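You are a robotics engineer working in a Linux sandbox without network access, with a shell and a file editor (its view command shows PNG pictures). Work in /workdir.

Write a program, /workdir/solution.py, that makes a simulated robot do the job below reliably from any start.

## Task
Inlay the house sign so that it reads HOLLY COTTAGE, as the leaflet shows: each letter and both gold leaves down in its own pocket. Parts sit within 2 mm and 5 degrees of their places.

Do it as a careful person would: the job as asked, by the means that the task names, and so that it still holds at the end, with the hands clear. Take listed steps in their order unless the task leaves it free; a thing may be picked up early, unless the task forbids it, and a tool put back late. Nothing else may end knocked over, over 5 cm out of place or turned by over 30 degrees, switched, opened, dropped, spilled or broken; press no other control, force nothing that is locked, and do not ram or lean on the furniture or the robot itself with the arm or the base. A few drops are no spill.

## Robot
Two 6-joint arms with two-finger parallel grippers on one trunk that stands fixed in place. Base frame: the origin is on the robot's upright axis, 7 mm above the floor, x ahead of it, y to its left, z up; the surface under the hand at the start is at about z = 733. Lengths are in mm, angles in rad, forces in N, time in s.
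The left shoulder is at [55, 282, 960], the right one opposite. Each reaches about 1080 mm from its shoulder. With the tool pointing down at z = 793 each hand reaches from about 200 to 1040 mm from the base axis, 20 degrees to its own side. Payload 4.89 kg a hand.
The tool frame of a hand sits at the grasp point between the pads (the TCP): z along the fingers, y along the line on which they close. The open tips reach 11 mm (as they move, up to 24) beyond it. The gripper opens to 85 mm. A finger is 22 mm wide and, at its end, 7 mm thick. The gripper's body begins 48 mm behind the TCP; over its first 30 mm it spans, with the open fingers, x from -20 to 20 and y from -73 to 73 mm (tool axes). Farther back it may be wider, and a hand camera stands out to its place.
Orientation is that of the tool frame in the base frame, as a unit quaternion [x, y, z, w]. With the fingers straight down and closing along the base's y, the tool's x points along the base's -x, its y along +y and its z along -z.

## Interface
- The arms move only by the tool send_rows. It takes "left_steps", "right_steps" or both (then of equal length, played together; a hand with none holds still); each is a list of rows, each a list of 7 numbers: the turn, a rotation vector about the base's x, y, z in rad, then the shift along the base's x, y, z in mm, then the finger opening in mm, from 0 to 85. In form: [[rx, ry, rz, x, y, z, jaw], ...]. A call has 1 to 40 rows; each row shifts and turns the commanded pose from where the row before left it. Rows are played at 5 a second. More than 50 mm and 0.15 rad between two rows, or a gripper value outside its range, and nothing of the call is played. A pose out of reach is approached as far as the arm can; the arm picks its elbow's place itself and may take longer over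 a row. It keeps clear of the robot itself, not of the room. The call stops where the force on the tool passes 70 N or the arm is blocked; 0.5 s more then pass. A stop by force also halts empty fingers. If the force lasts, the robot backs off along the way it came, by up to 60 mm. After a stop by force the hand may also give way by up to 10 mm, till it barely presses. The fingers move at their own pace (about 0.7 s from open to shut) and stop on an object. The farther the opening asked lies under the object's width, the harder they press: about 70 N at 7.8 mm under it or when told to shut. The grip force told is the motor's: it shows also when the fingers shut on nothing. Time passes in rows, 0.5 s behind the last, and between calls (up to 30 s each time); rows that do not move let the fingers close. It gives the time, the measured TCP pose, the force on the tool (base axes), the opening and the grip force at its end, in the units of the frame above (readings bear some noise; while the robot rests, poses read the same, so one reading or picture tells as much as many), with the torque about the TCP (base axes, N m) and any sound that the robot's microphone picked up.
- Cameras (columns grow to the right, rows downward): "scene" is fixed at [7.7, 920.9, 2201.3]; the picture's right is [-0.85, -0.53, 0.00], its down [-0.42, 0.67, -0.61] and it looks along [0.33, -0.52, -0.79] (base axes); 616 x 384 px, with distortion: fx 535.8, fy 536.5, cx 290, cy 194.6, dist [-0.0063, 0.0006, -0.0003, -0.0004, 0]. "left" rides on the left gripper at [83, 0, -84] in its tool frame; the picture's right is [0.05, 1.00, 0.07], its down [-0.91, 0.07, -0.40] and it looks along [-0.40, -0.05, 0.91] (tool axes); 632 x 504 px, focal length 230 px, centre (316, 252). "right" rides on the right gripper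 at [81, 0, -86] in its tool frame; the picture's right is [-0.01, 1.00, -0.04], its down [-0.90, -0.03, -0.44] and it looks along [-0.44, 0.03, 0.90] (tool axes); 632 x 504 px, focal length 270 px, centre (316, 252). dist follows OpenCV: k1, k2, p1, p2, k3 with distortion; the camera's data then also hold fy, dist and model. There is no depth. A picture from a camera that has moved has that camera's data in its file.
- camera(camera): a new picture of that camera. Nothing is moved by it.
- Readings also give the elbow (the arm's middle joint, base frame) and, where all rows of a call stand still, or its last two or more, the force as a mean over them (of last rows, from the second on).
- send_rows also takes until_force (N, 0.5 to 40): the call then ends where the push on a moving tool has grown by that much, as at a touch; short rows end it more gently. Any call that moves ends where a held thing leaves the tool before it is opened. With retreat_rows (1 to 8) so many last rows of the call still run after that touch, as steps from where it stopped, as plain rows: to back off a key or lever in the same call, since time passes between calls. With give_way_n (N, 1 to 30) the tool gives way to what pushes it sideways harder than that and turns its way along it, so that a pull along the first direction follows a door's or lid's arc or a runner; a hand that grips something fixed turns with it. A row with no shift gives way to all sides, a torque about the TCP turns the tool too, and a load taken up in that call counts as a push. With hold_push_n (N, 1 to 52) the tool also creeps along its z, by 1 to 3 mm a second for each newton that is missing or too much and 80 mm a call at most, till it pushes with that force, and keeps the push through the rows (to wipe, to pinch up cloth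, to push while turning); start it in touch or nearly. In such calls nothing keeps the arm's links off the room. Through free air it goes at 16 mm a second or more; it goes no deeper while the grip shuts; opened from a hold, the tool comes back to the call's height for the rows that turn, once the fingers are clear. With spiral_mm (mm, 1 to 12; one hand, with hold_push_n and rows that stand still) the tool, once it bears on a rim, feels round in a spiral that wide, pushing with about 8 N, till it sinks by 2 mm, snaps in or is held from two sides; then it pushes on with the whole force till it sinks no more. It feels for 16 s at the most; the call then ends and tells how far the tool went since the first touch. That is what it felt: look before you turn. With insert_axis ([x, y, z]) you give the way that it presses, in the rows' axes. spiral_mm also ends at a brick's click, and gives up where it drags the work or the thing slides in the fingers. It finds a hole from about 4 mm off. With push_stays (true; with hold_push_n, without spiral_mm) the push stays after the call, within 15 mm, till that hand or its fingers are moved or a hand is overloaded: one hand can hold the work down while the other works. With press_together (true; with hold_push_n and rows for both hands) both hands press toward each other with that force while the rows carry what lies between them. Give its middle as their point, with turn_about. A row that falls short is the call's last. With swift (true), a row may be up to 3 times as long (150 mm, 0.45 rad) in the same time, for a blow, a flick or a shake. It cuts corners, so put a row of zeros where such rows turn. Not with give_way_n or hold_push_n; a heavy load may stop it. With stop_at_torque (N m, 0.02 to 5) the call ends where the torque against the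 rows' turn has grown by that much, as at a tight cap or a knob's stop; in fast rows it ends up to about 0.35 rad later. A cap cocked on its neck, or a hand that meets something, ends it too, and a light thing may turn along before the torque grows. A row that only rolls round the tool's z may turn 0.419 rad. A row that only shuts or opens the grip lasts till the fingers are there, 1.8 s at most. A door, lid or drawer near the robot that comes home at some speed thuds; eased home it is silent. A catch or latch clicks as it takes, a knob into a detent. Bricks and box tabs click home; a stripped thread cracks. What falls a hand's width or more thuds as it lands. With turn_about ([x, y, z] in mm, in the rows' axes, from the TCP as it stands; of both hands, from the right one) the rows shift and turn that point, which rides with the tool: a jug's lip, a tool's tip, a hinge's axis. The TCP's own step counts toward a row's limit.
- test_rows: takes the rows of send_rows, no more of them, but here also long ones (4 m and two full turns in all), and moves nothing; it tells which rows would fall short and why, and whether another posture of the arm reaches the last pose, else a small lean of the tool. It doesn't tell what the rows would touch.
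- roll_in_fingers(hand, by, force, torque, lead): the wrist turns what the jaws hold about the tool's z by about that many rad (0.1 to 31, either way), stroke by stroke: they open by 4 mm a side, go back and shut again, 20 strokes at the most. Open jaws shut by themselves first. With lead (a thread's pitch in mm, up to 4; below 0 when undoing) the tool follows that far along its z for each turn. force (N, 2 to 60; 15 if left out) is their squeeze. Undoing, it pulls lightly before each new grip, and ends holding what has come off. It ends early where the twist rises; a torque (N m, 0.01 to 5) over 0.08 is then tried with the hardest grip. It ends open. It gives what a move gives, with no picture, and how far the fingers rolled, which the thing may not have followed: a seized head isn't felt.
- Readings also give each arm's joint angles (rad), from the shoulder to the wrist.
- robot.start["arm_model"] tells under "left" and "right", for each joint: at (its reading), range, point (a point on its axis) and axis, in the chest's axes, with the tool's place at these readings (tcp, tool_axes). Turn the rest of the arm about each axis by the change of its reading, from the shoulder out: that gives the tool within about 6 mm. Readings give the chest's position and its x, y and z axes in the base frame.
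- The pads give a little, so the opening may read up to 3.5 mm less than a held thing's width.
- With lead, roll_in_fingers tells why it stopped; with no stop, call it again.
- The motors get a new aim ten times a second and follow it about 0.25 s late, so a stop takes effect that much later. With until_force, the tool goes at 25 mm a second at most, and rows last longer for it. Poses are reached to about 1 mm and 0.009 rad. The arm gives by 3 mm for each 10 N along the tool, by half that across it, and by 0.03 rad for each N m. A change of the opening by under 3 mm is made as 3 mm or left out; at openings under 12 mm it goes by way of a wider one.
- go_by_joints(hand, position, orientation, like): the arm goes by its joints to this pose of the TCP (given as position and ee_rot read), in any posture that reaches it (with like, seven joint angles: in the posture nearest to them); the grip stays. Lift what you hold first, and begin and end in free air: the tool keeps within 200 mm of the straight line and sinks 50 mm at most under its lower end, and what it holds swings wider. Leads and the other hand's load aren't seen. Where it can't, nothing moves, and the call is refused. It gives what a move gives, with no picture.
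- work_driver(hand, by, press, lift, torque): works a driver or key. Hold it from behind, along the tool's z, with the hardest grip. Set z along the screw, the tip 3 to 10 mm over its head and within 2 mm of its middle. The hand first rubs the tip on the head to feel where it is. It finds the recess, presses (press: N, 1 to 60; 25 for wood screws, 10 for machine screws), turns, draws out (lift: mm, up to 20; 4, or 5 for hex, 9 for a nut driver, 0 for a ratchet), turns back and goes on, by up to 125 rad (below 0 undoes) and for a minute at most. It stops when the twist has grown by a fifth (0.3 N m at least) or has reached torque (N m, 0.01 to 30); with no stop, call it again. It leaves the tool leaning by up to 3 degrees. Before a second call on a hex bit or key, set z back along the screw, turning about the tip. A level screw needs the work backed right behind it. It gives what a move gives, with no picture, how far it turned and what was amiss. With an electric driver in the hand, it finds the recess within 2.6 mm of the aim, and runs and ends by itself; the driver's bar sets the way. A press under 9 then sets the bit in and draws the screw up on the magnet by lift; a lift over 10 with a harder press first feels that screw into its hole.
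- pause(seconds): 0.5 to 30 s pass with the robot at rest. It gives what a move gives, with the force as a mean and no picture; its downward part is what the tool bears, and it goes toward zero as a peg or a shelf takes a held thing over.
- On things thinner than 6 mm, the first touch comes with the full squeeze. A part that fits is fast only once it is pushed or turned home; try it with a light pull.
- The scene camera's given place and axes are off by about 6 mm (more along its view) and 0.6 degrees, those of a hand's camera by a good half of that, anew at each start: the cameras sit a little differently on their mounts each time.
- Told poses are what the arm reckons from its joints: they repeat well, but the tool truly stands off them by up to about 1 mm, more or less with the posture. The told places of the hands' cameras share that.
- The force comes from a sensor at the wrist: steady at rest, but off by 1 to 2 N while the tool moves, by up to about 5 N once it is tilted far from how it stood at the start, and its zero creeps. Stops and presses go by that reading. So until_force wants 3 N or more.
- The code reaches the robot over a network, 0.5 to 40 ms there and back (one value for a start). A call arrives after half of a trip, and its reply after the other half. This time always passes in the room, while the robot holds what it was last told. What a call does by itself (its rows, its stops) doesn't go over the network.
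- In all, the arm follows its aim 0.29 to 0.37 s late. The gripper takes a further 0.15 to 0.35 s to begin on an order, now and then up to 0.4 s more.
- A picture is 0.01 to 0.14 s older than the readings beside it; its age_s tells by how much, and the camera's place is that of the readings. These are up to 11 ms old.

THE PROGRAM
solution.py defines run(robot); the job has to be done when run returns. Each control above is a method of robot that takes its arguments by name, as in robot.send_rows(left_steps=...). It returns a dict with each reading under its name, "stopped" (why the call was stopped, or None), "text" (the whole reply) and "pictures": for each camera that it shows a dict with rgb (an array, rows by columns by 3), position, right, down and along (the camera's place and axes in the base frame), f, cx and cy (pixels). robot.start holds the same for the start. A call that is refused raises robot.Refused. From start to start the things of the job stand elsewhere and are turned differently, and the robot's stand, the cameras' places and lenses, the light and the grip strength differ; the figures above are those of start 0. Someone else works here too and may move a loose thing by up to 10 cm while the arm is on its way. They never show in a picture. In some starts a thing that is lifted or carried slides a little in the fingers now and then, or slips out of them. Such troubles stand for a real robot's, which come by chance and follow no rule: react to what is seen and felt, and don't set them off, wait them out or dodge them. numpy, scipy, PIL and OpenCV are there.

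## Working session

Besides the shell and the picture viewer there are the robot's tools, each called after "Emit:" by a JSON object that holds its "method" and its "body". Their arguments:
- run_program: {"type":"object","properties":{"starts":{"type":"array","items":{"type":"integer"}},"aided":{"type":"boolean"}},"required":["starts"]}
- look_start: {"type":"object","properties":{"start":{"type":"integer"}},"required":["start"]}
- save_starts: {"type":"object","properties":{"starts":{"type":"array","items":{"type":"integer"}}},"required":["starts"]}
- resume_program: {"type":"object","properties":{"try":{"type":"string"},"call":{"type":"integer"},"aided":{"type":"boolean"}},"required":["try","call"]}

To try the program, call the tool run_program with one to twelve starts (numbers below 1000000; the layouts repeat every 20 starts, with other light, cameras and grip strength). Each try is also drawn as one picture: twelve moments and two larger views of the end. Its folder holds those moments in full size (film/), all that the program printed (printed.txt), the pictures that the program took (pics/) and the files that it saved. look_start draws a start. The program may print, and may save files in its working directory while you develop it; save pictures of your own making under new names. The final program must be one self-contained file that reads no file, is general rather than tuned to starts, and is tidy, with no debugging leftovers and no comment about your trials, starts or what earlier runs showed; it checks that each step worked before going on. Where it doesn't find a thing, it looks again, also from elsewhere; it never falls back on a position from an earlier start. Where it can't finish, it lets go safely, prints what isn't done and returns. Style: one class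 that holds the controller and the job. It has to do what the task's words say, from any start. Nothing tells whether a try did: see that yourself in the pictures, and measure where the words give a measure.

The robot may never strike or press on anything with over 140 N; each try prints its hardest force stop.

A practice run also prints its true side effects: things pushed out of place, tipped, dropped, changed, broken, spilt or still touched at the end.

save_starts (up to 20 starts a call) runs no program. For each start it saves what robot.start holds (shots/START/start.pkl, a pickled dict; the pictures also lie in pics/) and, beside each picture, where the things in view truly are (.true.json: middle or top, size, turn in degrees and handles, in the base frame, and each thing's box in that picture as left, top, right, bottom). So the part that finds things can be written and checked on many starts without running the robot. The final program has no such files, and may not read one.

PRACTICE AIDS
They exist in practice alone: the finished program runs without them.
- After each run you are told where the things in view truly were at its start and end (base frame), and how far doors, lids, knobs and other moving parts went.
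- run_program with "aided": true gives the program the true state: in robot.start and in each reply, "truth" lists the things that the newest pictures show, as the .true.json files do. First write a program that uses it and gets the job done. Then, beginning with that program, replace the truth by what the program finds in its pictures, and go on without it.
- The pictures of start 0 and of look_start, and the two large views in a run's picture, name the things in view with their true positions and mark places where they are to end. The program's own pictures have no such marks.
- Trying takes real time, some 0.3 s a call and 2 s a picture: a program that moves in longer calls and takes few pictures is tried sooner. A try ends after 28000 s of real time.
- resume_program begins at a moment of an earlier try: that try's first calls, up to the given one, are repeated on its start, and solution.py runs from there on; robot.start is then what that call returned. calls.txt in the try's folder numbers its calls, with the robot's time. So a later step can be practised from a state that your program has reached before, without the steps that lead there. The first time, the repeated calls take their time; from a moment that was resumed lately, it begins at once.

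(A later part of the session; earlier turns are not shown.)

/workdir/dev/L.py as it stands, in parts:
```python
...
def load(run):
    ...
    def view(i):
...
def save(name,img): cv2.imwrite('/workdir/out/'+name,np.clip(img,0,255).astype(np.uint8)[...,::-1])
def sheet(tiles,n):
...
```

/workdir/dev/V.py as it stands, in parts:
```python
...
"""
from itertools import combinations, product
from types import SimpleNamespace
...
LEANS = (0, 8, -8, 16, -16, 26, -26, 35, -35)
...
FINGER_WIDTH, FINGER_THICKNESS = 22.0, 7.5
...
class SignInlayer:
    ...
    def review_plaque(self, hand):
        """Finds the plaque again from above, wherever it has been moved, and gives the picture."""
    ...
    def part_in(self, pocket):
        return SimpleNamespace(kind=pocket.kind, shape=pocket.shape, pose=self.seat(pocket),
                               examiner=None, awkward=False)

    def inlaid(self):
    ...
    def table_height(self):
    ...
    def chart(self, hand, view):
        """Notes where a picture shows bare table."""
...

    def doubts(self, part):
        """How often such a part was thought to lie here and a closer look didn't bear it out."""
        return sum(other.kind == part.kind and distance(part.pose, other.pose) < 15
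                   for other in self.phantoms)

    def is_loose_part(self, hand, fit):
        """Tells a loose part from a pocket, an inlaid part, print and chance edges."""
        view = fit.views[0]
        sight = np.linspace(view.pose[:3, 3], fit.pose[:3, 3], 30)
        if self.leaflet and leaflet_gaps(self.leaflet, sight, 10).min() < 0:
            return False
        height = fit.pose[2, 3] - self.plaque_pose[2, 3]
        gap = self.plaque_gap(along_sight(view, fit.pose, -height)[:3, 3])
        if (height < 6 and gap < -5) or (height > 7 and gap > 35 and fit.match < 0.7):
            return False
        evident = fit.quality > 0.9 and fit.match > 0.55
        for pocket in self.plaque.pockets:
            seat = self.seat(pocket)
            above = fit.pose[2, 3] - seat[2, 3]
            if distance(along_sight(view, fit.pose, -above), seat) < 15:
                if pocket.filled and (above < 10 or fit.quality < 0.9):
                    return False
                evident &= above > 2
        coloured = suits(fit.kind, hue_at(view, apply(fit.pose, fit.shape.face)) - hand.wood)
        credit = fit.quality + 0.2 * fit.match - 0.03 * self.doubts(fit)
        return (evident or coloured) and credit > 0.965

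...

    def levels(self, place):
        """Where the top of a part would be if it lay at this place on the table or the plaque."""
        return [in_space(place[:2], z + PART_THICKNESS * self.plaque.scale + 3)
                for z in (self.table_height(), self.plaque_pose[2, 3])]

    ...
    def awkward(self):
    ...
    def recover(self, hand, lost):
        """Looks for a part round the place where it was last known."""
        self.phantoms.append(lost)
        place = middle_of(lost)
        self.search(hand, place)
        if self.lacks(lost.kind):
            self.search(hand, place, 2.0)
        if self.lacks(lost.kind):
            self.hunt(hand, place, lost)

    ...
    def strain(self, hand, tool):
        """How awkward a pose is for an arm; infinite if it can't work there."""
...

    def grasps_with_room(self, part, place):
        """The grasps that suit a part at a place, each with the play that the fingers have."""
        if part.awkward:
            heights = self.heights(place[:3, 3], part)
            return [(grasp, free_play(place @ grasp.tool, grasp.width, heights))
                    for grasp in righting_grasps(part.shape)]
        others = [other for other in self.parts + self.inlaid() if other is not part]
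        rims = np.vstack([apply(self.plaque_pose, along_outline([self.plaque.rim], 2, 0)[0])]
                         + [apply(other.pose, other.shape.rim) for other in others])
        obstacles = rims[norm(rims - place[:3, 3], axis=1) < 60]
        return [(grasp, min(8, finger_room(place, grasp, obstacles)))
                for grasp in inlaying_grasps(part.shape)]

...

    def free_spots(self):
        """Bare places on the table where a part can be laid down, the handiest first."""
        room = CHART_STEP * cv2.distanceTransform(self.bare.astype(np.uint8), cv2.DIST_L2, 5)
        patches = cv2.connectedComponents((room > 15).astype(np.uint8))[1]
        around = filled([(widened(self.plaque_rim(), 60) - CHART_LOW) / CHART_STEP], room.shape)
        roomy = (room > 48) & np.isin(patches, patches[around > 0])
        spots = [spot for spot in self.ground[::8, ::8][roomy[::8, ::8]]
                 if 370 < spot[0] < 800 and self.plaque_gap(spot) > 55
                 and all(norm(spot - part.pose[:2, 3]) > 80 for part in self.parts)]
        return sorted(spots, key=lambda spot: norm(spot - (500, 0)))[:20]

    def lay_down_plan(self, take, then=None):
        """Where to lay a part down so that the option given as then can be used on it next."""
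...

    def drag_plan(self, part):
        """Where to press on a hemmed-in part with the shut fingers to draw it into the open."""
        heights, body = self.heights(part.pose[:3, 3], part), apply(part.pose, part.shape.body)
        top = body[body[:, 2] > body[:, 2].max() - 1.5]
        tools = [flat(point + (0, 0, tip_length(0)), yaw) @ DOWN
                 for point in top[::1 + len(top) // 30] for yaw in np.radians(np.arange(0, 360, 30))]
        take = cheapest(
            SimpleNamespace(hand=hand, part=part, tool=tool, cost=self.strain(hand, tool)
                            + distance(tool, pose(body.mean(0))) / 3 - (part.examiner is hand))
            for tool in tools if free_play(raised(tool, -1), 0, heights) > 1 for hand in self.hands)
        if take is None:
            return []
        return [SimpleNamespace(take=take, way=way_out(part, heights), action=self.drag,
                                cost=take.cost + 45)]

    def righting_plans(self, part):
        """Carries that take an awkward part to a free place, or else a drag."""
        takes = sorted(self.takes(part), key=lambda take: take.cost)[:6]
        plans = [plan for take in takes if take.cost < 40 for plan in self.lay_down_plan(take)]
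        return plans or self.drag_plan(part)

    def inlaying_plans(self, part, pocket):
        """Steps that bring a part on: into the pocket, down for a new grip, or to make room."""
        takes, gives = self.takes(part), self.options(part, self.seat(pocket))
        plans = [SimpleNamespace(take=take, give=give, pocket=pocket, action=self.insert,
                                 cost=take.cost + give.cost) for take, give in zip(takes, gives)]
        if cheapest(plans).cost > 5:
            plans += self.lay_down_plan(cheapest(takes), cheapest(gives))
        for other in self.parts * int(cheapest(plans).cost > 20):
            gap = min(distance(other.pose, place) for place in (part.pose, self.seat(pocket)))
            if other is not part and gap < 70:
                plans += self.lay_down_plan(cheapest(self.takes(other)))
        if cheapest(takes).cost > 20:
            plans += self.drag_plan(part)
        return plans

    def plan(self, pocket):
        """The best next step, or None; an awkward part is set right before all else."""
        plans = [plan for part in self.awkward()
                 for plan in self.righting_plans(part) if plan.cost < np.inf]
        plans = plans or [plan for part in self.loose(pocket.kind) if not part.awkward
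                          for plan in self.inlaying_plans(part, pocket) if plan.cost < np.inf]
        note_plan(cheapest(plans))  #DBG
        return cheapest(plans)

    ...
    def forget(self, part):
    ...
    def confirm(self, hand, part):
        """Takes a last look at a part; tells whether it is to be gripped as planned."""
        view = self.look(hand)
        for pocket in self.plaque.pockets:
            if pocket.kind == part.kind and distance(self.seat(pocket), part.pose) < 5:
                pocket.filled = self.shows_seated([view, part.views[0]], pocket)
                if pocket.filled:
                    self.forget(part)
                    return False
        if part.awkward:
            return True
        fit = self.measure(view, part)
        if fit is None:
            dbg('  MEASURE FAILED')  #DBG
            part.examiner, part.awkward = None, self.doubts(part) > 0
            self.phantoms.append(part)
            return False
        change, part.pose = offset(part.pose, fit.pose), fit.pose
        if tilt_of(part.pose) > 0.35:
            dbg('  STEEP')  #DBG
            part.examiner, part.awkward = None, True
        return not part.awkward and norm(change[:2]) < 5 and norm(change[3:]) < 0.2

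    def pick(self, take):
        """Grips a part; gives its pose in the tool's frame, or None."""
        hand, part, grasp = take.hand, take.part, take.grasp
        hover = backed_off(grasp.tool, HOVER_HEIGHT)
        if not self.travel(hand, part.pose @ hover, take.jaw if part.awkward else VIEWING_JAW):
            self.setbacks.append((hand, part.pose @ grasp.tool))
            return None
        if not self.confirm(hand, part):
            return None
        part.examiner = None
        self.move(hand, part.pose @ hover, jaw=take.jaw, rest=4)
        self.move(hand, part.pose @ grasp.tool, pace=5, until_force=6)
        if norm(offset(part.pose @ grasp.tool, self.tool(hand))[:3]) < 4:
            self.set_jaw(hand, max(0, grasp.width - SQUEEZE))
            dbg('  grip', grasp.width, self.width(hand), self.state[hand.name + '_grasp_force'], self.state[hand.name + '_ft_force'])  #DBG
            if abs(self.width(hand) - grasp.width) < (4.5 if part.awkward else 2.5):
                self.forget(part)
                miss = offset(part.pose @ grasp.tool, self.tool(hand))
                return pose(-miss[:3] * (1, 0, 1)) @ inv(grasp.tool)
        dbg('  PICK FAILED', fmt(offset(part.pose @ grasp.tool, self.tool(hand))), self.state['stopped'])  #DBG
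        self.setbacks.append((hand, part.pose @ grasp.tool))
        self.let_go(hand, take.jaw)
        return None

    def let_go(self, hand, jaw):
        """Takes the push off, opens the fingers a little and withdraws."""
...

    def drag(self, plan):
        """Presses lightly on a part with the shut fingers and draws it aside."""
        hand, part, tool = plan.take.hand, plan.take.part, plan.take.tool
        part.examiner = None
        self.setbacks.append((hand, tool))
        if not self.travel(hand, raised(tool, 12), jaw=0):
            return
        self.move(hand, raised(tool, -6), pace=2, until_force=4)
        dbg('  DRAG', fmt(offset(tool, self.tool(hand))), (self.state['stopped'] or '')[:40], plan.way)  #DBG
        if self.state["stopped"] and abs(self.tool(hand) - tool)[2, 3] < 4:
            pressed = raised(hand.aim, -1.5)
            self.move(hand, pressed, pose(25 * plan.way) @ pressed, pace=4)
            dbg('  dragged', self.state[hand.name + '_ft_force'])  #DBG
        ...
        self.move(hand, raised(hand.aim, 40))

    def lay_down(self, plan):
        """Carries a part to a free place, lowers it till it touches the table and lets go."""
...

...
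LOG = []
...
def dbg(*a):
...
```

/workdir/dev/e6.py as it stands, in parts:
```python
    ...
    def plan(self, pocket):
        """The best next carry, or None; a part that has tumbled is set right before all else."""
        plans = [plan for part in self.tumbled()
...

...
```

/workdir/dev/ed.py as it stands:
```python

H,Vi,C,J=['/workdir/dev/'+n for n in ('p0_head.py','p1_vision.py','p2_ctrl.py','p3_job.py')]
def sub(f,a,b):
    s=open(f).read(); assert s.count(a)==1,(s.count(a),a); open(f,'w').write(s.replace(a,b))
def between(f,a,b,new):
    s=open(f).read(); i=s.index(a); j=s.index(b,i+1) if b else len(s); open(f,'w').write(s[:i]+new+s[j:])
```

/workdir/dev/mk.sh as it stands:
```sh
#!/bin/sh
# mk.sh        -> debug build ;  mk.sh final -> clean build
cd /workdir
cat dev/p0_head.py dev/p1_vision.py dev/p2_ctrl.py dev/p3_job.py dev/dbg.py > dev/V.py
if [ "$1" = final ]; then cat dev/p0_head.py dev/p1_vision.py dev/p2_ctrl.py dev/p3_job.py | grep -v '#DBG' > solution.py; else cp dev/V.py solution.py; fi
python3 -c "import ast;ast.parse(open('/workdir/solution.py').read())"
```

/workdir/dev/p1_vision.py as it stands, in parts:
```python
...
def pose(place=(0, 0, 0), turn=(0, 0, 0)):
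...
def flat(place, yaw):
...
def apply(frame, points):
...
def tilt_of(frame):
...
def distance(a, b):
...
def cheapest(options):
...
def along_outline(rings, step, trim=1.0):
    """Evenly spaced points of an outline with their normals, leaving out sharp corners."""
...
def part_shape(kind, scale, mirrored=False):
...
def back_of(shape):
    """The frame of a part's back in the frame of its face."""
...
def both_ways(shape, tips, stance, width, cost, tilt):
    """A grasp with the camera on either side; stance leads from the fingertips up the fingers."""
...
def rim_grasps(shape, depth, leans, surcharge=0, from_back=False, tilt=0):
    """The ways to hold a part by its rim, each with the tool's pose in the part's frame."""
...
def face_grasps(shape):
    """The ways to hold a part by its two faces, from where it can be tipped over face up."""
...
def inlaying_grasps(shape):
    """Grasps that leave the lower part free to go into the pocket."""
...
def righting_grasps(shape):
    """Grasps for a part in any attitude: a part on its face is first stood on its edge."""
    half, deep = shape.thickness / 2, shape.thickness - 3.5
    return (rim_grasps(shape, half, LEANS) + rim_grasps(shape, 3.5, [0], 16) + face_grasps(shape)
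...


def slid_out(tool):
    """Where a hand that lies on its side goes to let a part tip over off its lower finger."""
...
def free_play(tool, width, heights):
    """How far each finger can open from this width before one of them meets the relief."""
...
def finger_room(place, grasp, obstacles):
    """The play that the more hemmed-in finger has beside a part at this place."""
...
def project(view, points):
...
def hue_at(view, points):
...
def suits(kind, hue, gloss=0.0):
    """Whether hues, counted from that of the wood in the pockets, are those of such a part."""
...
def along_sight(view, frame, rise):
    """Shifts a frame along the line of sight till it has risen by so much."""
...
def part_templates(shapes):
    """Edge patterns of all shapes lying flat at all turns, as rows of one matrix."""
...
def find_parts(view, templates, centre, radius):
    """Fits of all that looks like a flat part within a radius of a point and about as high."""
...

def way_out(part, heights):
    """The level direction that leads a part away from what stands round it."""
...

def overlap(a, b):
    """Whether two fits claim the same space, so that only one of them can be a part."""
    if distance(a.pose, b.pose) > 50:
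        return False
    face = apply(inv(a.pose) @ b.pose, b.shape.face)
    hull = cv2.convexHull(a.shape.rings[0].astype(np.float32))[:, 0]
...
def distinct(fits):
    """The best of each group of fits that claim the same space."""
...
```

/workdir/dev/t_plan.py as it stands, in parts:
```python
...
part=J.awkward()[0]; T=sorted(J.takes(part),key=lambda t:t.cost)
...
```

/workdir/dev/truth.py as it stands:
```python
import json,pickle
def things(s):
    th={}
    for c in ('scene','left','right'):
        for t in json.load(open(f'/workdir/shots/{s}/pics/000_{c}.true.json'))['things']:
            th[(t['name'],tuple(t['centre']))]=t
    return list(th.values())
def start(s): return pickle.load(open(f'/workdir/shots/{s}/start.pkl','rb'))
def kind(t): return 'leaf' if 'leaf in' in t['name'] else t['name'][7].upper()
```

Emit:
{"method": "run_program", "body": {"starts": [104,107,109,112]}}

```text
start 104: the program ran to its end; ended at 2612 s after 1147 calls; force stops 0; side effects: none; picture: runs/015_start104/film.png
truly, at the start (base frame, mm): house sign plaque middle [693.0, 13.0, 741.0], turned -103.0 degrees; letter h inlay middle [518.0, 296.0, 737.0], turned 140.0 degrees; letter o inlay middle [789.0, 256.0, 744.0], turned 133.0 degrees; letter l inlay middle [715.0, 364.0, 744.0], turned -12.0 degrees; letter l inlay middle [645.0, -258.0, 744.0], turned 70.0 degrees; letter y inlay middle [555.0, -138.0, 737.0], turned 173.0 degrees; letter c inlay middle [664.0, 268.0, 744.0], turned 149.0 degrees; letter o inlay middle [543.0, 420.0, 737.0], turned -9.0 degrees; letter t inlay middle [490.0, 204.0, 737.0], turned -59.0 degrees; letter t inlay middle [563.0, -363.0, 744.0], turned 97.0 degrees; letter a inlay middle [704.0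, -286.0, 744.0], turned -34.0 degrees; letter g inlay middle [421.0, -290.0, 737.0], turned -118.0 degrees; letter e inlay middle [673.0, -360.0, 744.0], turned 82.0 degrees; holly leaf inlay middle [788.0, 397.0, 744.0], turned 138.0 degrees; holly leaf inlay middle [735.0, -376.0, 744.0], turned 13.0 degrees; second letter board middle [646.0, -315.0, 737.0], turned -87.0 degrees
truly, at the end (base frame, mm): house sign plaque middle [694.0, 13.0, 741.0], turned -103.0 degrees; letter h inlay middle [734.0, 74.0, 753.0], turned -102.0 degrees; letter o inlay middle [725.0, 37.0, 753.0], turned -103.0 degrees; letter l inlay middle [710.0, -28.0, 753.0], turned -103.0 degrees; letter l inlay middle [717.0, 3.0, 753.0], turned -103.0 degrees; letter y inlay middle [704.0, -59.0, 753.0], turned -103.0 degrees; letter c inlay middle [679.0, 128.0, 753.0], turned -103.0 degrees; letter o inlay middle [670.0, 91.0, 753.0], turned 77.0 degrees; letter t inlay middle [662.0, 54.0, 753.0], turned -103.0 degrees; letter t inlay middle [655.0, 19.0, 753.0], turned 77.0 degrees; letter a inlay middle [647.0, -14.0, 753.0], turned 77.0 degrees; letter g inlay middle [638.0, -52.0, 753.0], turned -103.0 degrees; letter e inlay middle [630.0, -87.0, 753.0], turned -102.0 degrees; holly leaf inlay middle [745.0, 120.0, 753.0], turned 37.0 degrees; holly leaf inlay middle [489.0, -9.0, 737.0], turned 124.0 degrees; blue t-shirt middle [434.0, -739.0, 771.0], its own corners (two of the hem, then the upper outer ends) [[453.0, -622.0, 732.0], [452.0, -751.0, 732.0], [338.0, -630.0, 733.0], [510.0, -672.0, 731.0]], the middle of its top edge [399.0, -870.0, 736.0], 13% lying open
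ROP_TEST else 1600) or sum(l.split()[1].isupper() for l in LOG) > (60 if DROP_TEST else 30): raise KeyError("watchdog")
                                                                                                                                    ^^^^^^^^^^^^^^^^^^^^^^^^^^
KeyError: 'watchdog'

109:LOST 255:SLID 295:LOST 311:MEASURE 369:LOST 374:MIRRORED 504:MIRRORED 664:PHANTOM 685:DRAG 703:DRAG 732:LOST 839:BLOCKED 839:LOST 936:LOST 1023:LOST 1039:STEEP 1140:LOST 1146:MIRRORED 1246:LOST 1262:STEEP 1363:LOST 1415:LOST 1421:MIRRORED 1474:STEEP 1626:LOST 1681:DRAG 1697:DRAG 1714:DRAG 1731:DRAG 1749:DRAG 1768:DRAG 1785:DRAG 1807:LOST 1896:PHANTOM 1968:PHANTOM 2045:PHANTOM 2117:PHANTOM 2192:PHANTOM 2266:PHANTOM 2343:PHANTOM 2410:BLOCKED 2410:LOST 2481:PHANTOM 2557:PHANTOM 2612:CRASH
sim 2612.3 real 2990 cpu 643 pics 302

start 107: the program ran to its end; ended at 1784 s after 788 calls; force stops 0; side effects: none; picture: runs/015_start107/film.png
truly, at the start (base frame, mm): house sign plaque middle [711.0, -19.0, 759.0], turned -98.0 degrees; letter h inlay middle [754.0, -275.0, 761.0], turned 177.0 degrees; letter o inlay middle [703.0, -244.0, 761.0], turned 110.0 degrees; letter l inlay middle [756.0, 339.0, 761.0], turned -126.0 degrees; letter l inlay middle [682.0, -406.0, 761.0], turned 54.0 degrees; letter y inlay middle [484.0, -340.0, 755.0], turned 167.0 degrees; letter c inlay middle [582.0, -340.0, 761.0], turned 4.0 degrees; letter o inlay middle [570.0, 324.0, 755.0], turned -177.0 degrees; letter t inlay middle [559.0, 223.0, 755.0], turned 34.0 degrees; letter t inlay middle [518.0, -218.0, 755.0], turned 12.0 degrees; letter a inlay middle [848.0, 176.0, 761.0], turned -84.0 degrees; letter g inlay middle [681.0, 345.0, 761.0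], turned -77.0 degrees; letter e inlay middle [733.0, 184.0, 761.0], turned 81.0 degrees; holly leaf inlay middle [855.0, 306.0, 761.0], turned -102.0 degrees; holly leaf inlay middle [714.0, -329.0, 761.0], turned -169.0 degrees; second letter board middle [683.0, -321.0, 754.0], turned -99.0 degrees
truly, at the end (base frame, mm): house sign plaque middle [640.0, -32.0, 759.0], turned -98.0 degrees; letter h inlay middle [675.0, 33.0, 771.0], turned 82.0 degrees; letter o inlay middle [669.0, -4.0, 771.0], turned 82.0 degrees; letter l inlay middle [660.0, -70.0, 771.0], turned -97.0 degrees; letter l inlay middle [665.0, -39.0, 771.0], turned -98.0 degrees; letter y inlay middle [656.0, -102.0, 771.0], turned -97.0 degrees; letter c inlay middle [615.0, 82.0, 771.0], turned -97.0 degrees; letter o inlay middle [610.0, 44.0, 771.0], turned 82.0 degrees; letter t inlay middle [601.0, -29.0, 771.0], turned 82.0 degrees; letter t inlay middle [605.0, 7.0, 771.0], turned -98.0 degrees; letter a inlay middle [596.0, -62.0, 771.0], turned -98.0 degrees; letter g inlay middle [590.0, -101.0, 771.0], turned -97.0 degrees; letter e inlay middle [586.0, -136.0, 771.0], turned -98.0 degrees; holly leaf inlay middle [650.0, -149.0, 771.0], turned -58.0 degrees; holly leaf inlay middle [681.0, 79.0, 771.0], turned 42.0 degrees; blue t-shirt middle [435.0, -767.0, 789.0], its own corners (two of the hem, then the upper outer ends) [[460.0, -651.0, 750.0], [452.0, -780.0, 750.0], [345.0, -653.0, 751.0], [514.0, -704.0, 749.0]], the middle of its top edge [393.0, -896.0, 754.0], 13% lying open
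All parts are in their pockets.
145:LOST 198:LOST 356:LOST 369:PHANTOM 515:LOST 547:SLID 601:LOST 655:LOST 660:MIRRORED 768:LOST 829:LOST 976:LOST 1120:LOST 1133:PHANTOM 1154:PHANTOM 1351:LOST 1357:MIRRORED 1430:BLOCKED 1430:LOST 1473:PHANTOM 1506:LOST 1604:PHANTOM 1685:PHANTOM 1737:LOST
sim 1784.2 real 2031 cpu 420 pics 200

start 109: the program ran to its end; ended at 1401 s after 674 calls; force stops 0; side effects: none; picture: runs/015_start109/film.png
truly, at the start (base frame, mm): house sign plaque middle [632.0, -109.0, 746.0], turned 95.0 degrees; letter h inlay middle [543.0, 291.0, 742.0], turned -174.0 degrees; letter o inlay middle [631.0, -372.0, 748.0], turned 49.0 degrees; letter l inlay middle [693.0, -384.0, 748.0], turned -136.0 degrees; letter l inlay middle [668.0, -494.0, 748.0], turned 147.0 degrees; letter y inlay middle [779.0, 188.0, 748.0], turned 147.0 degrees; letter c inlay middle [694.0, 261.0, 748.0], turned -99.0 degrees; letter o inlay middle [646.0, 219.0, 748.0], turned -139.0 degrees; letter t inlay middle [628.0, 284.0, 748.0], turned 88.0 degrees; letter t inlay middle [473.0, -332.0, 742.0], turned -64.0 degrees; letter a inlay middle [764.0, -371.0, 748.0], turned 107.0 degrees; letter g inlay middle [539.0, -488.0, 742.0], turned 144.0 degrees; letter e inlay middle [704.0, 317.0, 748.0], turned -74.0 degrees; holly leaf inlay middle [777.0, 302.0, 748.0], turned 63.0 degrees; holly leaf inlay middle [743.0, -461.0, 748.0], turned 151.0 degrees; first letter board middle [704.0, 244.0, 740.0], turned -97.0 degrees
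truly, at the end (base frame, mm): house sign plaque middle [632.0, -109.0, 746.0], turned 95.0 degrees; letter h inlay middle [611.0, -190.0, 760.0], turned -85.0 degrees; letter o inlay middle [606.0, -147.0, 760.0], turned 96.0 degrees; letter l inlay middle [600.0, -72.0, 760.0], turned 95.0 degrees; letter l inlay middle [603.0, -107.0, 760.0], turned 95.0 degrees; letter y inlay middle [596.0, -36.0, 760.0], turned 95.0 degrees; letter c inlay middle [688.0, -228.0, 760.0], turned 95.0 degrees; letter o inlay middle [684.0, -186.0, 760.0], turned 96.0 degrees; letter t inlay middle [677.0, -102.0, 760.0], turned 96.0 degrees; letter t inlay middle [680.0, -143.0, 760.0], turned -85.0 degrees; letter a inlay middle [673.0, -65.0, 760.0], turned -85.0 degrees; letter g inlay middle [669.0, -20.0, 760.0], turned 95.0 degrees; letter e inlay middle [665.0, 20.0, 760.0], turned 95.0 degrees; holly leaf inlay middle [615.0, -242.0, 760.0], turned -125.0 degrees; holly leaf inlay middle [591.0, 17.0, 760.0], turned 135.0 degrees; yellow cloth middle [499.0, 589.0, 754.0], its own corners [[596.0, 637.0, 735.0], [494.0, 603.0, 735.0], [375.0, 520.0, 735.0], [514.0, 688.0, 735.0]], 28% lying open
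All parts are in their pockets.
124:LOST 197:LOST 260:LOST 312:LOST 379:LOST 437:LOST 490:MEASURE 497:MEASURE 548:BLOCKED 548:LOST 610:LOST 702:LOST 760:LOST 850:LOST 870:BLOCKED 870:LOST 927:LOST 1056:PHANTOM 1059:MIRRORED 1177:PHANTOM 1254:PHANTOM
sim 1401.2 real 1505 cpu 231 pics 167

start 112: the program ran to its end; ended at 1873 s after 828 calls; force stops 0; side effects: none; picture: runs/015_start112/film.png
truly, at the start (base frame, mm): house sign plaque middle [695.0, 15.0, 744.0], turned 11.0 degrees; letter h inlay middle [599.0, 224.0, 741.0], turned 86.0 degrees; letter o inlay middle [668.0, 373.0, 746.0], turned 67.0 degrees; letter l inlay middle [738.0, -167.0, 746.0], turned -155.0 degrees; letter l inlay middle [786.0, -296.0, 746.0], turned 111.0 degrees; letter y inlay middle [811.0, -167.0, 746.0], turned -85.0 degrees; letter c inlay middle [666.0, -293.0, 746.0], turned -153.0 degrees; letter o inlay middle [493.0, 367.0, 741.0], turned 74.0 degrees; letter t inlay middle [463.0, 447.0, 741.0], turned 9.0 degrees; letter t inlay middle [565.0, -294.0, 741.0], turned 64.0 degrees; letter a inlay middle [714.0, 323.0, 746.0], turned -173.0 degrees; letter g inlay middle [558.0, -216.0, 741.0], turned 58.0 degrees; letter e inlay middle [641.0, 480.0, 746.0], turned -48.0 degrees; holly leaf inlay middle [726.0, 495.0, 746.0], turned -26.0 degrees; holly leaf inlay middle [838.0, -323.0, 746.0], turned -18.0 degrees; first letter board middle [656.0, 399.0, 739.0], turned -81.0 degrees
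truly, at the end (base frame, mm): house sign plaque middle [695.0, 15.0, 744.0], turned 11.0 degrees; letter h inlay middle [618.0, 27.0, 758.0], turned -168.0 degrees; letter o inlay middle [657.0, 35.0, 758.0], turned 12.0 degrees; letter l inlay middle [728.0, 49.0, 758.0], turned 11.0 degrees; letter l inlay middle [695.0, 42.0, 758.0], turned 11.0 degrees; letter y inlay middle [761.0, 56.0, 758.0], turned 11.0 degrees; letter c inlay middle [589.0, -50.0, 758.0], turned 12.0 degrees; letter o inlay middle [629.0, -41.0, 758.0], turned -169.0 degrees; letter t inlay middle [668.0, -34.0, 758.0], turned 11.0 degrees; letter t inlay middle [707.0, -26.0, 758.0], turned 11.0 degrees; letter a inlay middle [741.0, -19.0, 758.0], turned 11.0 degrees; letter g inlay middle [782.0, -11.0, 758.0], turned 11.0 degrees; letter e inlay middle [819.0, -3.0, 758.0], turned 11.0 degrees; holly leaf inlay middle [569.0, 18.0, 758.0], turned 151.0 degrees; holly leaf inlay middle [810.0, 66.0, 758.0], turned 52.0 degrees; yellow cloth middle [409.0, 727.0, 753.0], its own corners [[499.0, 788.0, 734.0], [402.0, 740.0, 734.0], [295.0, 642.0, 734.0], [411.0, 826.0, 734.0]], 28% lying open
All parts are in their pockets.
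117:LOST 177:LOST 241:LOST 337:LOST 400:LOST 404:MIRRORED 548:LOST 553:MIRRORED 613:STEEP 718:LOST 748:SLID 756:SLID 803:LOST 864:LOST 1084:LOST 1092:MIRRORED 1300:LOST 1308:PHANTOM 1365:LOST 1370:MIRRORED 1424:PHANTOM 1537:PHANTOM 1601:BLOCKED 1601:LOST 1678:PHANTOM 1755:PHANTOM
sim 1872.6 real 2043 cpu 399 pics 218
```

```bash
cd /workdir && cat > dev/lg.sh <<'EOF'
#!/bin/sh
grep -v "  over\|  touch\|  push\|  plaque\|resync\|calib" /workdir/runs/$1/log.txt | awk -v a=$2 -v b=$3 '$1>=a && $1<=b' | sed 's/\[\([0-9]*\), [0-9, ]*\]/v\1/; s/stopped in row/row/; s/(\(left\|right\) hand): //; s/  */ /g' | cut -c1-${4:-150}
EOF
sh dev/lg.sh 015_start104 1620 1735; echo ...; sh dev/lg.sh 015_start104 1780 1970; echo; sh dev/lg.sh 015_start104 660 735; grep -h " hunt " runs/015_*/log.txt | awk '{print $4,$5,$(NF-2)}' | sort -k3 -n | tr '\n' ';'
```

```text
 1621 grip 23.51 23.70 74.00 [0.3, 0.0, 0.0]
 1626 testdrop leaf [677.41 -39.63 817.82] 27.69
 1626 LOST leaf [677.43 -39.55 817.81] 48.80 
 1630 scan 188 leaf(667,-38,37|0.96,0.71)
 1630 plan left leaf [787. 397.] insert 0.54 tilt 0 rest 0 room 8 g 0.00
 1646 scan 189 leaf(788,397,24|0.99,0.70)
 1646 plan left leaf [788. 397.] insert -0.86 tilt 0 rest 0 room 8 g 0.00
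 1650 measure 190 [ 0.41 -0.3 -3.44 -0.35 -0.31 0.01] tilt 0.62 h 6.14 0.95 [0.87 0.77]
 1655 grip 23.51 23.70 66.60 [-0.6, 0.4, -0.4]
 1659 held 191 [-0.44 -0.35 -0. 0. 0. 0.19] 0.76 23.70
 1667 seat [ 0.44 0.06 0. 0. -0. 0.11] 0.96 0.97 1
 1667 == leaf
 1667 plan left leaf [667. -38.] drag 45.74 tilt 0
 1672 scan 193 leaf(668,-38,38|0.98,0.69)
 1672 plan left leaf [668. -38.] drag 44.65 tilt 0
 1681 DRAG [-0.2 0.38 3.32 -0.14 -0.08 0.13] row 10 the force [ 0.93 -0.38 0. ]
 1683 dragged [-1.8, 2.2, 3.9]
 1684 plan left leaf [691. -47.] drag 45.65 tilt 0
 1688 scan 194 leaf(673,-40,38|0.96,0.73)
 1688 plan left leaf [673. -40.] drag 44.69 tilt 0
 1697 DRAG [-0.55 -0.1 3.67 -0.11 -0.23 0.11] row 9 the force [ 0.81 -0.59 0. ]
 1699 dragged [-2.2, 2.0, 4.2]
 1700 plan left leaf [693. -54.] drag 45.67 tilt 0
 1704 scan 195 leaf(674,-41,38|0.94,0.64)
 1704 plan left leaf [674. -41.] drag 44.71 tilt 0
 1714 DRAG [ 0.27 0.23 3.61 -0.1 0.06 0.1 ] row 9 the force [ 0.74 -0.68 0. ]
 1716 dragged [-1.4, 2.8, 4.1]
 1717 plan left leaf [692. -58.] drag 45.68 tilt 0
 1721 scan 196 leaf(675,-43,37|0.95,0.65)
 1721 plan left leaf [675. -43.] drag 44.65 tilt 0
 1731 DRAG [-0.33 -0.21 2.3 0.14 -0.08 0.09] row 9 the force [ 0.69 -0.72 0. ]
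 1733 dragged [-0.9, 0.6, -0.6]
 1734 plan left leaf [692. -61.] drag 45.60 tilt 0
...
 1785 DRAG [-1.03 0.23 2.35 -0.11 0.03 0.16] row 10 the force [ 0.82 -0.57 0. ]
 1788 dragged [-3.1, 2.3, 4.5]
 1788 plan left leaf [693. -59.] drag 45.70 tilt 0
 1792 scan 200 leaf(676,-48,37|0.90,0.61)
 1792 plan left leaf [676. -48.] insert 9.20 tilt 1 rest 0 room 5 g 6.00
 1797 measure 201 [-0.17 0.02 -2.14 0.38 0.27 -0.03] tilt 0.45 h 20.53 0.91 [0.87 0.78]
 1802 grip 39.26 39.10 63.80 [-0.3, 0.5, -0.1]
 1807 testdrop leaf [620.27 -20.61 818.42] 16.98
 1807 LOST leaf [620.37 -20.59 818.35] 64.40 
 1812 scan 202 
 1820 scan 203 
 1843 hunt 12 leaf 130 v204 [616.9 -11.4 32.6] tilt 24 0.68 elsewhere 0.29
 1843 plan left leaf [614. -11.] lay_down 24.46 tilt 24 rest 0 room 14 g 0.00
 1884 grip 23.49 23.20 65.60 [-0.1, 1.3, -0.7]
 1890 laid [-1.37 1.18 0.2 -0.06 0.1 0.08] row 5 the force 
 1894 plan left leaf [490. -11.] insert 0.15 tilt 0 rest 0 room 8 g 0.00
 1896 scan 210 
 1896 PHANTOM
 1899 scan 211 
 1905 scan 212 
 1927 hunt 13 leaf 130 v213 [489.7 -11.1 7. ] tilt 1 0.70 elsewhere 0.19
 1927 plan left leaf [490. -11.] lay_down 24.04 tilt 1 rest 0 room 14 g 0.00
 1957 grip 23.49 23.20 63.10 [-0.1, 0.2, -0.5]
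 1962 laid [-1.8 0.43 0.01 0.16 -0.03 -0.03] row 5 the force 
 1966 plan left leaf [539. 61.] insert 0.16 tilt 0 rest 0 room 8 g 0.00
 1968 scan 219 
 1968 PHANTOM

 664 scan 76 O(811,-43,14|0.94,0.75)
 664 PHANTOM
 669 scan 77 O(811,-43,14|0.94,0.72)
 669 plan right L [395. 11.] drag 50.50 tilt 0
 678 scan 78 L(395,12,14|0.99,0.65)
 678 plan right L [395. 12.] drag 49.47 tilt 0
 685 DRAG [-0. -0.17 0.34 -0.2 -0.11 0.16] row 8 the force [ 0.48 -0.88 0. ]
 687 dragged [-0.4, 0.5, 0.4]
 688 plan right L [407. -10.] insert 0.14 tilt 1 rest 0 room 8 g 0.00
 693 scan 79 L(396,10,14|0.98,0.61)
 693 plan right L [396. 10.] drag 49.44 tilt 0
 703 DRAG [ 0.74 0.6 0.28 -0.03 0.11 -0.02] row 10 the forc [ 0.45 -0.89 0. ]
 705 dragged [-0.5, 0.6, -0.2]
 706 plan right L [407. -12.] insert 0.14 tilt 1 rest 0 room 8 g 0.00
 710 scan 80 L(397,9,14|0.98,0.67) T(461,-108,16|0.88,0.53)
 710 plan right L [388. 19.] drag 50.09 tilt 0
 716 scan 81 L(397,10,15|0.99,0.70)
 716 plan right L [397. 10.] insert -0.86 tilt 1 rest 0 room 8 g 0.00
 721 measure 82 [ 0.02 0.01 -0.17 0.29 -0.4 -0.07] tilt 0.39 h 0.72 0.96 [0.91]
 726 grip 37.39 37.30 64.10 [0.0, 0.4, 0.5]
 732 testdrop L [703.69 68.02 817.82] 44.43
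 732 LOST L [703.59 67.97 817.78] 62.80 
O 45 0.24;L 45 0.36;L 45 0.36;L 45 0.36;L 45 0.39;O 130 0.39;L 45 0.42;L 45 0.44;leaf 130 0.45;L 45 0.46;leaf 45 0.49;leaf 130 0.50;A 130 0.52;leaf 130 0.55;leaf 130 0.55;A 45 0.56;L 45 0.56;L 45 0.56;leaf 130 0.56;H 130 0.61;G 45 0.64;leaf 130 0.65;H 45 0.66;L 45 0.67;G 45 0.68;O 45 0.68;leaf 130 0.68;leaf 130 0.68;leaf 45 0.68;T 130 0.69;leaf 130 0.70;leaf 130 0.71;leaf 130 0.71;leaf 130 0.71;L 45 0.72;T 130 0.72;leaf 130 0.72;leaf 130 0.72;leaf 130 0.72;leaf 130 0.72;L 130 0.73;T 45 0.73;leaf 130 0.73;leaf 130 0.73;leaf 130 0.73;leaf 130 0.74;G 45 0.76;A 45 0.77;C 130 0.77;O 45 0.77;leaf 130 0.77;L 130 0.78;A 130 0.79;O 45 0.79;leaf 130 0.81;
```

```bash
cd /workdir/dev && python3 - <<'EOF'
from L import *
R=load('015_start107'); v=R.view(len(R.views)-1); c=project(v,np.array([601,-25,778.])); 
a=cv2.resize(cv2.getRectSubPix(v.rgb.astype(np.uint8),(260,130),(float(c[0]),float(c[1]))),None,fx=3,fy=3,interpolation=cv2.INTER_CUBIC)
save('a.png',a)
EOF
```

```text
(no output)
```

View /workdir/out/a.png

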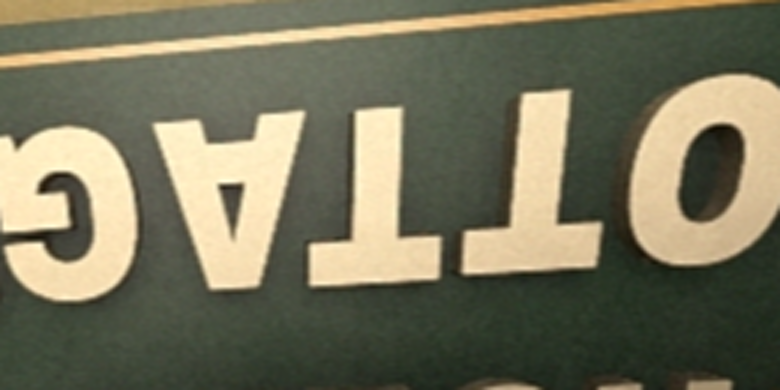

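```bash
cd /workdir && sh dev/lg.sh 015_start104 365 665 120 | grep -v "grip\|held\|measure"; cd dev; cat > t_leaf.py <<'EOF'
from L import *
tiles=[]
for run,ids in (('015_start104',(210,211,212,219)),('015_start112',()),('015_start109',()),('015_start107',())):
    R=load(run); T=part_templates([part_shape('leaf',R.scale)])
    Ls=open(f'/workdir/runs/{run}/log.txt').read().split('\n')
    if not ids: ids=[int(Ls[i-1].split()[2]) for i,l in enumerate(Ls) if 'PHANTOM' in l and ' leaf ' in Ls[i-2]][:2]
    for i in ids:
        v=R.view(i); z=v.plaque_pose[2,3]-7.5*R.scale+3; c=np.r_[v.pose[:2,3],z]
        F=sorted(find_parts(v,T,c,70),key=lambda f:-f.quality)[:1]
        print(run,i,[(round(f.quality,2),round(float(f.match),2),f.pose[:3,3].round(),hue_at(v,apply(f.pose,f.shape.face))-R.wood[v.hand]) for f in F])
        p=project(v,c); tiles.append(cv2.resize(cv2.getRectSubPix(v.rgb.astype(np.uint8),(130,130),(float(p[0]),float(p[1]+35))),None,fx=1.5,fy=1.5))
save('a.png',sheet(tiles,5))
EOF
python3 t_leaf.py
```

```text
 369 testdrop L [707.65 55.59 818.42] 29.96
 369 LOST L [707.79 55.64 818.54] 62.80 
 374 scan 46 L(679,33,36|0.96,0.88) O(813,-45,12|0.91,0.76)
 374 MIRRORED L
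 374 plan right L [679. 34.] lay_down 43.17 tilt 53 rest 96 room 14 g 20.30
 404 hunt 2 L 45 v47 [678.1 33. 28.2] tilt 179 0.67 elsewhere 0.34
 404 plan right L [678. 33.] lay_down 42.14 tilt 54 rest 96 room 14 g 20.30
 435 laid [-1.98 0.15 -0.64 -0.29 -0.11 -0.03] row 5 the force
 438 plan right L [491. 70.] lay_down 46.80 tilt 31 rest 38 room 14 g 10.00
 457 hunt 3 L 45 v53 [485.5 62.9 7.2] tilt 90 0.72 elsewhere 0.40
 457 plan right L [490. 68.] lay_down 44.69 tilt 1 rest 38 room 14 g 10.00
 490 laid [-1.03 -0.49 -0.83 0.31 0.03 -0.09] row 5 the force
 497 plan right L [ 645. -258.] insert 0.14 tilt 1 rest 0 room 8 g 0.00
 504 scan 59 L(645,-258,22|0.98,0.83) A(704,-286,21|0.98,0.68) E(673,-360,20|0.95,0.69) L(562,-354,21|0.84,0.63)
 504 MIRRORED L
 504 plan right L [ 562. -355.] lay_down 43.15 tilt 54 rest 96 room 14 g 20.30
 528 hunt 4 L 45 v60 [ 561.9 -354.5 14.4] tilt 179 0.56 elsewhere 0.00
 528 plan right L [ 562. -354.] lay_down 42.44 tilt 55 rest 96 room 14 g 20.30
 563 laid [ 2.85 0.14 1.34 0.14 -0.13 0.14] row 5 the force
 566 plan right L [493. 71.] lay_down 46.84 tilt 31 rest 38 room 14 g 10.00
 585 hunt 5 L 45 v66 [487.3 65.1 4. ] tilt 90 0.56 elsewhere 0.38
 585 plan right L [492. 70.] lay_down 44.70 tilt 10 rest 38 room 14 g 10.00
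 619 laid [ 1. -0.37 0.72 0.2 -0.03 0.05] row 5 the force
 626 plan right L [ 645. -258.] insert -0.86 tilt 1 rest 0 room 8 g 0.00
 656 seat [-0.1 -0.3 0. 0. 0. 0.01] 0.97 0.96 1
 656 == L
 656 plan right L [465. -96.] insert 0.14 tilt 0 rest 0 room 8 g 0.00
 659 scan 75 Y(555,-138,14|0.98,0.77) T(462,-108,15|0.99,0.71) L(395,11,15|0.95,0.61)
 659 plan right Y [706. -55.] lay_down 25.09 tilt 4 rest 0 room 8 g 0.00
 664 scan 76 O(811,-43,14|0.94,0.75)
 664 PHANTOM
015_start104 210 [(np.float64(0.97), 0.37, array([490., -11., 744.]), array([-0.06, -0.09], dtype=float32))]
015_start104 211 [(np.float64(0.98), 0.47, array([490., -11., 744.]), array([-0.06, -0.15], dtype=float32))]
015_start104 212 [(np.float64(0.98), 0.48, array([490., -11., 745.]), array([-0.08, -0.05], dtype=float32))]
015_start104 219 [(np.float64(0.97), 0.36, array([538.,  61., 744.]), array([-0.06, -0.14], dtype=float32))]
015_start112 147 [(np.float64(0.98), 0.46, array([462., 117., 747.]), array([-0.07,  0.13], dtype=float32))]
015_start112 162 [(np.float64(0.97), 0.43, array([657., 179., 747.]), array([-0.06, -0.02], dtype=float32))]
015_start109 123 []
015_start109 138 [(np.float64(0.98), 0.41, array([ 466., -107.,  749.]), array([-0.04,  0.01], dtype=float32))]
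015_start107 163 [(np.float64(0.99), 0.59, array([ 714., -329.,  769.]), array([-0.07, -0.04], dtype=float32))]
015_start107 175 []
```

View /workdir/out/a.png

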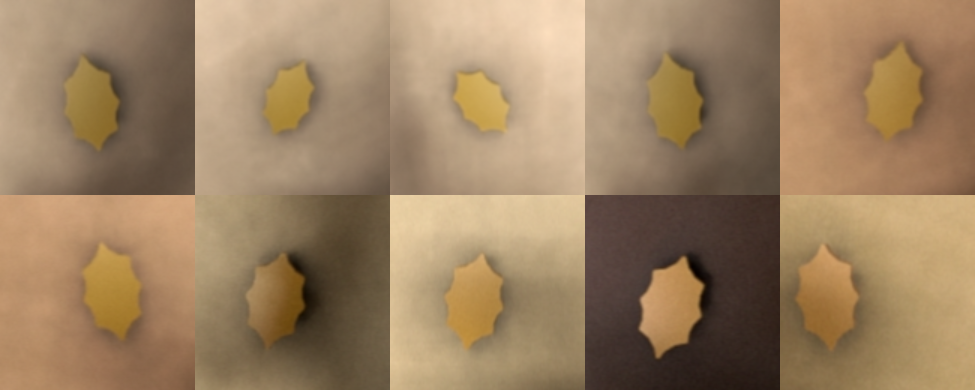

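```bash
cd /workdir/dev && cat > e8.py <<'EOF'
from ed import *
between(Vi,'def way_out(','def overlap','')
sub(Vi,'''    if distance(a.pose, b.pose) > 50:
        return False
''','''    if not 14 < distance(a.pose, b.pose) < 50:
        return distance(a.pose, b.pose) < 50
''')
sub(Vi,'''def slid_out(tool):''','''def pinch_grasps(part):
    """Makeshift grasps from straight above and across any direction, for a hemmed-in part."""
    body = apply(part.pose, part.shape.body)
    top = np.r_[body[:, :2].mean(0), body[:, 2].max()]
    grasps = []
    for yaw, depth, shift in product(np.radians(np.arange(0, 180, 15)), (11, 4), (0, 7, -7)):
        line = flat(top, yaw) @ pose((shift, 0, -depth))
        across, along, up = apply(inv(line), body).T
        between = along[(up > 0) & (abs(across) < FINGER_WIDTH / 2)]
        if len(between):
            width = np.ptp(between) + 1
            tips = inv(part.pose) @ line @ pose((0, (between.min() + between.max()) / 2, 0))
            grasps += both_ways(part.shape, tips, np.eye(4), width,
                                55 + width / 4 - depth + abs(shift) / 2,
                                np.arccos(np.clip(part.pose[2, 2], -1, 1)))
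    return grasps


def slid_out(tool):''')
between(Vi,'''    half, deep = shape.thickness / 2''','def pinch_grasps','''    return (rim_grasps(shape, shape.thickness / 2, LEANS) + rim_grasps(shape, 3.5, [0], 16)
            + rim_grasps(shape, shape.thickness - 3.5, (55, -55), 3, from_back=True, tilt=1.68)
            + face_grasps(shape))


''')
between(C,'''        evident = fit.quality > 0.9 and fit.match > 0.55''','    def levels','''        evident, gloss = fit.quality > 0.9 and fit.match > 0.55, 0.5
        for pocket in self.plaque.pockets:
            seat = self.seat(pocket)
            above = fit.pose[2, 3] - seat[2, 3]
            if distance(along_sight(view, fit.pose, -above), seat) < 15:
                if pocket.filled and (above < 10 or fit.quality < 0.9):
                    return False
                evident, gloss = evident and above > 2, 0.0
        hue = hue_at(view, apply(fit.pose, fit.shape.face)) - hand.wood
        needed = 0.965 + 0.03 * self.doubts(fit) + 0.09 * fit.shape.mirrored
        return (evident or suits(fit.kind, hue, gloss)) and fit.quality + 0.2 * fit.match > needed

    def scan(self, hand, view, centres, radius):
        """Adds the parts that a picture shows round points, and about as high, to those known."""
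        self.chart(hand, view)
        found = distinct([fit for centre in centres
                          for fit in find_parts(view, self.templates, centre, radius + 15)
                          if self.is_loose_part(hand, fit)])
        found = [fit for fit in found if norm(fit.pose[:2, 3] - centres[0][:2]) < radius
                 and not any(part.kind != fit.kind and part.quality > fit.quality + 0.05
                             and overlap(part, fit) for part in self.parts)]
        dbg('  scan', view.n, ' '.join(f"{f.kind}({f.pose[0, 3]:.0f},{f.pose[1, 3]:.0f},{f.pose[2, 3] - self.table_height():.0f}|{f.quality:.2f},{f.match:.2f}" + (f",t{np.degrees(tilt_of(f.pose)):.0f})" if tilt_of(f.pose) > .15 else ')') for f in found))  #DBG
        for fit in found:
            if fit.shape.mirrored:
                dbg('  MIRRORED', fit.kind)  #DBG
                fit.pose, fit.awkward = fit.pose @ back_of(fit.shape), True
                fit.shape = part_shape(fit.kind, self.plaque.scale)
        self.parts = found + [part for part in self.parts
                              if not any(overlap(part, fit) for fit in found)]
        return found

''')
sub(C,'''                               examiner=None, awkward=False)''','''                               quality=0.0, examiner=None, awkward=False)''')
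sub(C,'''    def doubts(self, part):''','''    def doubt(self, part):
        part.examiner = None
        self.phantoms.append(copy(part))

    def doubts(self, part):''')
sub(C,'        self.phantoms.append(lost)\n','        self.doubt(lost)\n')
sub(H,'from itertools import','from copy import copy\nfrom itertools import')
between(J,'    def grasps_with_room','    def free_spots','''    def options(self, part, place, rooms):
        """The ways for a hand to grip or let go of a part, given grasps and the fingers' room."""
        options = []
        for (grasp, room), hand in product(rooms, self.hands):
            tool = place @ grasp.tool
            cost = self.strain(hand, tool) if room > 2 else np.inf
            cost += (grasp.cost - (part.examiner is hand)) / 2 + max(0, 6 - room) + 0.2 * hand.parked
            options.append(SimpleNamespace(hand=hand, part=part, grasp=grasp, tool=tool,
                                           jaw=grasp.width + room, cost=cost))
        return options

    def inlaying_options(self, part, place):
        others = [other for other in self.parts + self.inlaid() if other is not part]
        rims = np.vstack([apply(self.plaque_pose, along_outline([self.plaque.rim], 2, 0)[0])]
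                         + [apply(other.pose, other.shape.rim) for other in others])
        obstacles = rims[norm(rims - place[:3, 3], axis=1) < 60]
        return self.options(part, place, [(grasp, min(8, finger_room(place, grasp, obstacles)))
                                          for grasp in inlaying_grasps(part.shape)])

''')
between(J,'    def drag_plan','    def plan(','''    def righting_plans(self, part):
        """Carries that take a tumbled or hemmed-in part to a free place."""
        heights = self.heights(part.pose[:3, 3], part)
        rooms = [(grasp, free_play(part.pose @ grasp.tool, grasp.width, heights))
                 for grasp in righting_grasps(part.shape) + pinch_grasps(part)]
        takes = sorted(self.options(part, part.pose, rooms), key=lambda take: take.cost)
        return [plan for take in takes[:6] for plan in self.lay_down_plan(take)]

    def inlaying_plans(self, part, pocket):
        """Carries that bring a part on: into the pocket, down for a new grip, or to make room."""
        places = part.pose, self.seat(pocket)
        takes, gives = (self.inlaying_options(part, place) for place in places)
        plans = [SimpleNamespace(take=take, give=give, pocket=pocket, action=self.insert,
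                                 cost=take.cost + give.cost) for take, give in zip(takes, gives)]
        if cheapest(plans).cost > 5:
            plans += self.lay_down_plan(cheapest(takes), cheapest(gives))
        if cheapest(plans).cost > 20:
            for other in self.parts:
                if other is not part and min(distance(other.pose, at) for at in places) < 70:
                    plans += self.righting_plans(other)
        if cheapest(takes).cost > 20:
            plans += self.righting_plans(part)
        return plans

''')
between(J,'    def drag(self','    def lay_down(self','')
sub(J,'''            part.examiner, part.awkward = None, self.doubts(part) > 0
            self.phantoms.append(part)
''','''            self.doubt(part)
            part.awkward = self.doubts(part) > 2
''')
sub(J,'''        self.setbacks.append((hand, part.pose @ grasp.tool))
        self.let_go(hand, take.jaw)
''','''        self.setbacks.append((hand, part.pose @ grasp.tool))
        self.doubt(part)
        self.let_go(hand, take.jaw)
        self.review_plaque(hand)
''')
sub(J,'"""The best next step, or None;','"""The best next carry, or None;')
EOF
python3 e8.py && cd .. && sh dev/mk.sh && cd dev && sed -i '/^LOG.clear/,$d' t_plan.py && cat >> t_plan.py <<'EOF'
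LOG.clear(); v=R.view(178); v.n=178; J.parts=[]; J.scan(J.hands[1],v,J.levels(v.pose[:3,3]),185)
J.forget(J.awkward()[0]); t=time.time(); p=J.plan(J.plaque.pockets[8]); print(time.time()-t); print('\n'.join(LOG))
EOF
python3 t_plan.py | grep "plan\|PLAN\|^[0-9]"; grep " hunt " ../runs/015_*/log.txt | awk '$(NF-2)>0.43 && $(NF-2)<0.62' | sed 's/\[\([0-9]*\), [0-9, ]*\]/v\1/; s/.*runs.//; s/  */ /g'; sh lg.sh 015_start109 484 506
```

```text
    0  plan right L [475.  10.] lay_down 43.73 tilt 55 rest 96 room 14 g 20.30
    0  plan right L [475.  10.] lay_down 43.65 tilt 55 rest 96 room 14 g 20.30
    0  plan right L [699. -71.] lay_down 42.98 tilt 54 rest 96 room 14 g 20.30
    0  plan right L [697. -71.] lay_down 43.32 tilt 55 rest 96 room 14 g 20.30
    0  plan left leaf [831.  50.] lay_down 51.75 tilt 0 rest 91 room 14 g 53.30
0.9904849529266357
    0  plan right T [591.  43.] lay_down 53.08 tilt 0 rest 1 room 14 g 56.00
015_start104/log.txt: 143 hunt 0 H 130 v18 [542. 26.5 15.4] tilt 89 0.61 elsewhere 0.35
015_start104/log.txt: 528 hunt 4 L 45 v60 [ 561.9 -354.5 14.4] tilt 179 0.56 elsewhere 0.00
015_start104/log.txt: 585 hunt 5 L 45 v66 [487.3 65.1 4. ] tilt 90 0.56 elsewhere 0.38
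015_start104/log.txt: 1441 hunt 10 L 45 v164 [709.2 -26.9 33. ] tilt 12 0.44 elsewhere 0.41
015_start107/log.txt: 1389 hunt 7 L 45 v150 [ 894.1 -135.9 16.2] tilt 125 0.46 elsewhere 0.38
015_start112/log.txt: 901 hunt 3 A 130 v101 [685.5 -45.2 34. ] tilt 32 0.52 elsewhere 0.34
015_start112/log.txt: 953 hunt 4 A 45 v106 [685.4 -45.3 34.1] tilt 33 0.56 elsewhere 0.28
015_start112/log.txt: 1457 hunt 9 leaf 130 v165 [657.1 178.6 7.2] tilt 1 0.45 elsewhere 0.30
015_start112/log.txt: 1501 hunt 10 leaf 45 v170 [657. 178.8 7.2] tilt 1 0.49 elsewhere 0.06
015_start112/log.txt: 1570 hunt 11 leaf 130 v179 [442. -8.9 6.8] tilt 1 0.55 elsewhere 0.24
015_start112/log.txt: 1636 hunt 12 leaf 130 v187 [456.6 -19. 7. ] tilt 1 0.56 elsewhere 0.24
015_start112/log.txt: 1711 hunt 13 leaf 130 v196 [ 489.9 -104.7 7. ] tilt 0 0.55 elsewhere 0.28
015_start112/log.txt: 1788 hunt 14 leaf 130 v205 [442.8 -9.9 7.2] tilt 1 0.50 elsewhere 0.25
 484 seat [-0.48 0.3 0. 0. -0. 0.12] 0.97 0.98 1
 484 == O
 484 plan right O [ 607. -232.] lay_down 5.23 tilt 0 rest 0 room 8 g 0.00
 486 scan 56 O(607,-232,40|0.98,0.82)
 486 plan right O [ 607. -232.] lay_down 4.24 tilt 1 rest 0 room 8 g 0.00
 490 measure 57 [ 0.26 -0.06 -1. -0.03 -0.2 3.47] tilt 0.75 h 22.82 0.90 [0.65]
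 490 MEASURE FAILED
 490 plan right O [ 607. -232.] lay_down 5.24 tilt 1 rest 0 room 8 g 0.00
 493 scan 58 O(607,-231,40|0.98,0.84)
 493 plan right O [ 607. -231.] lay_down 4.24 tilt 1 rest 0 room 8 g 0.00
 497 measure 59 [ 0.03 0.05 -1. 1.2 0.3 1.63] tilt 1.53 h 22.93 0.91 [0.68]
 497 MEASURE FAILED
 497 plan right O [ 607. -231.] lay_down 25.10 tilt 1 rest 0 room 14 g 0.00
```

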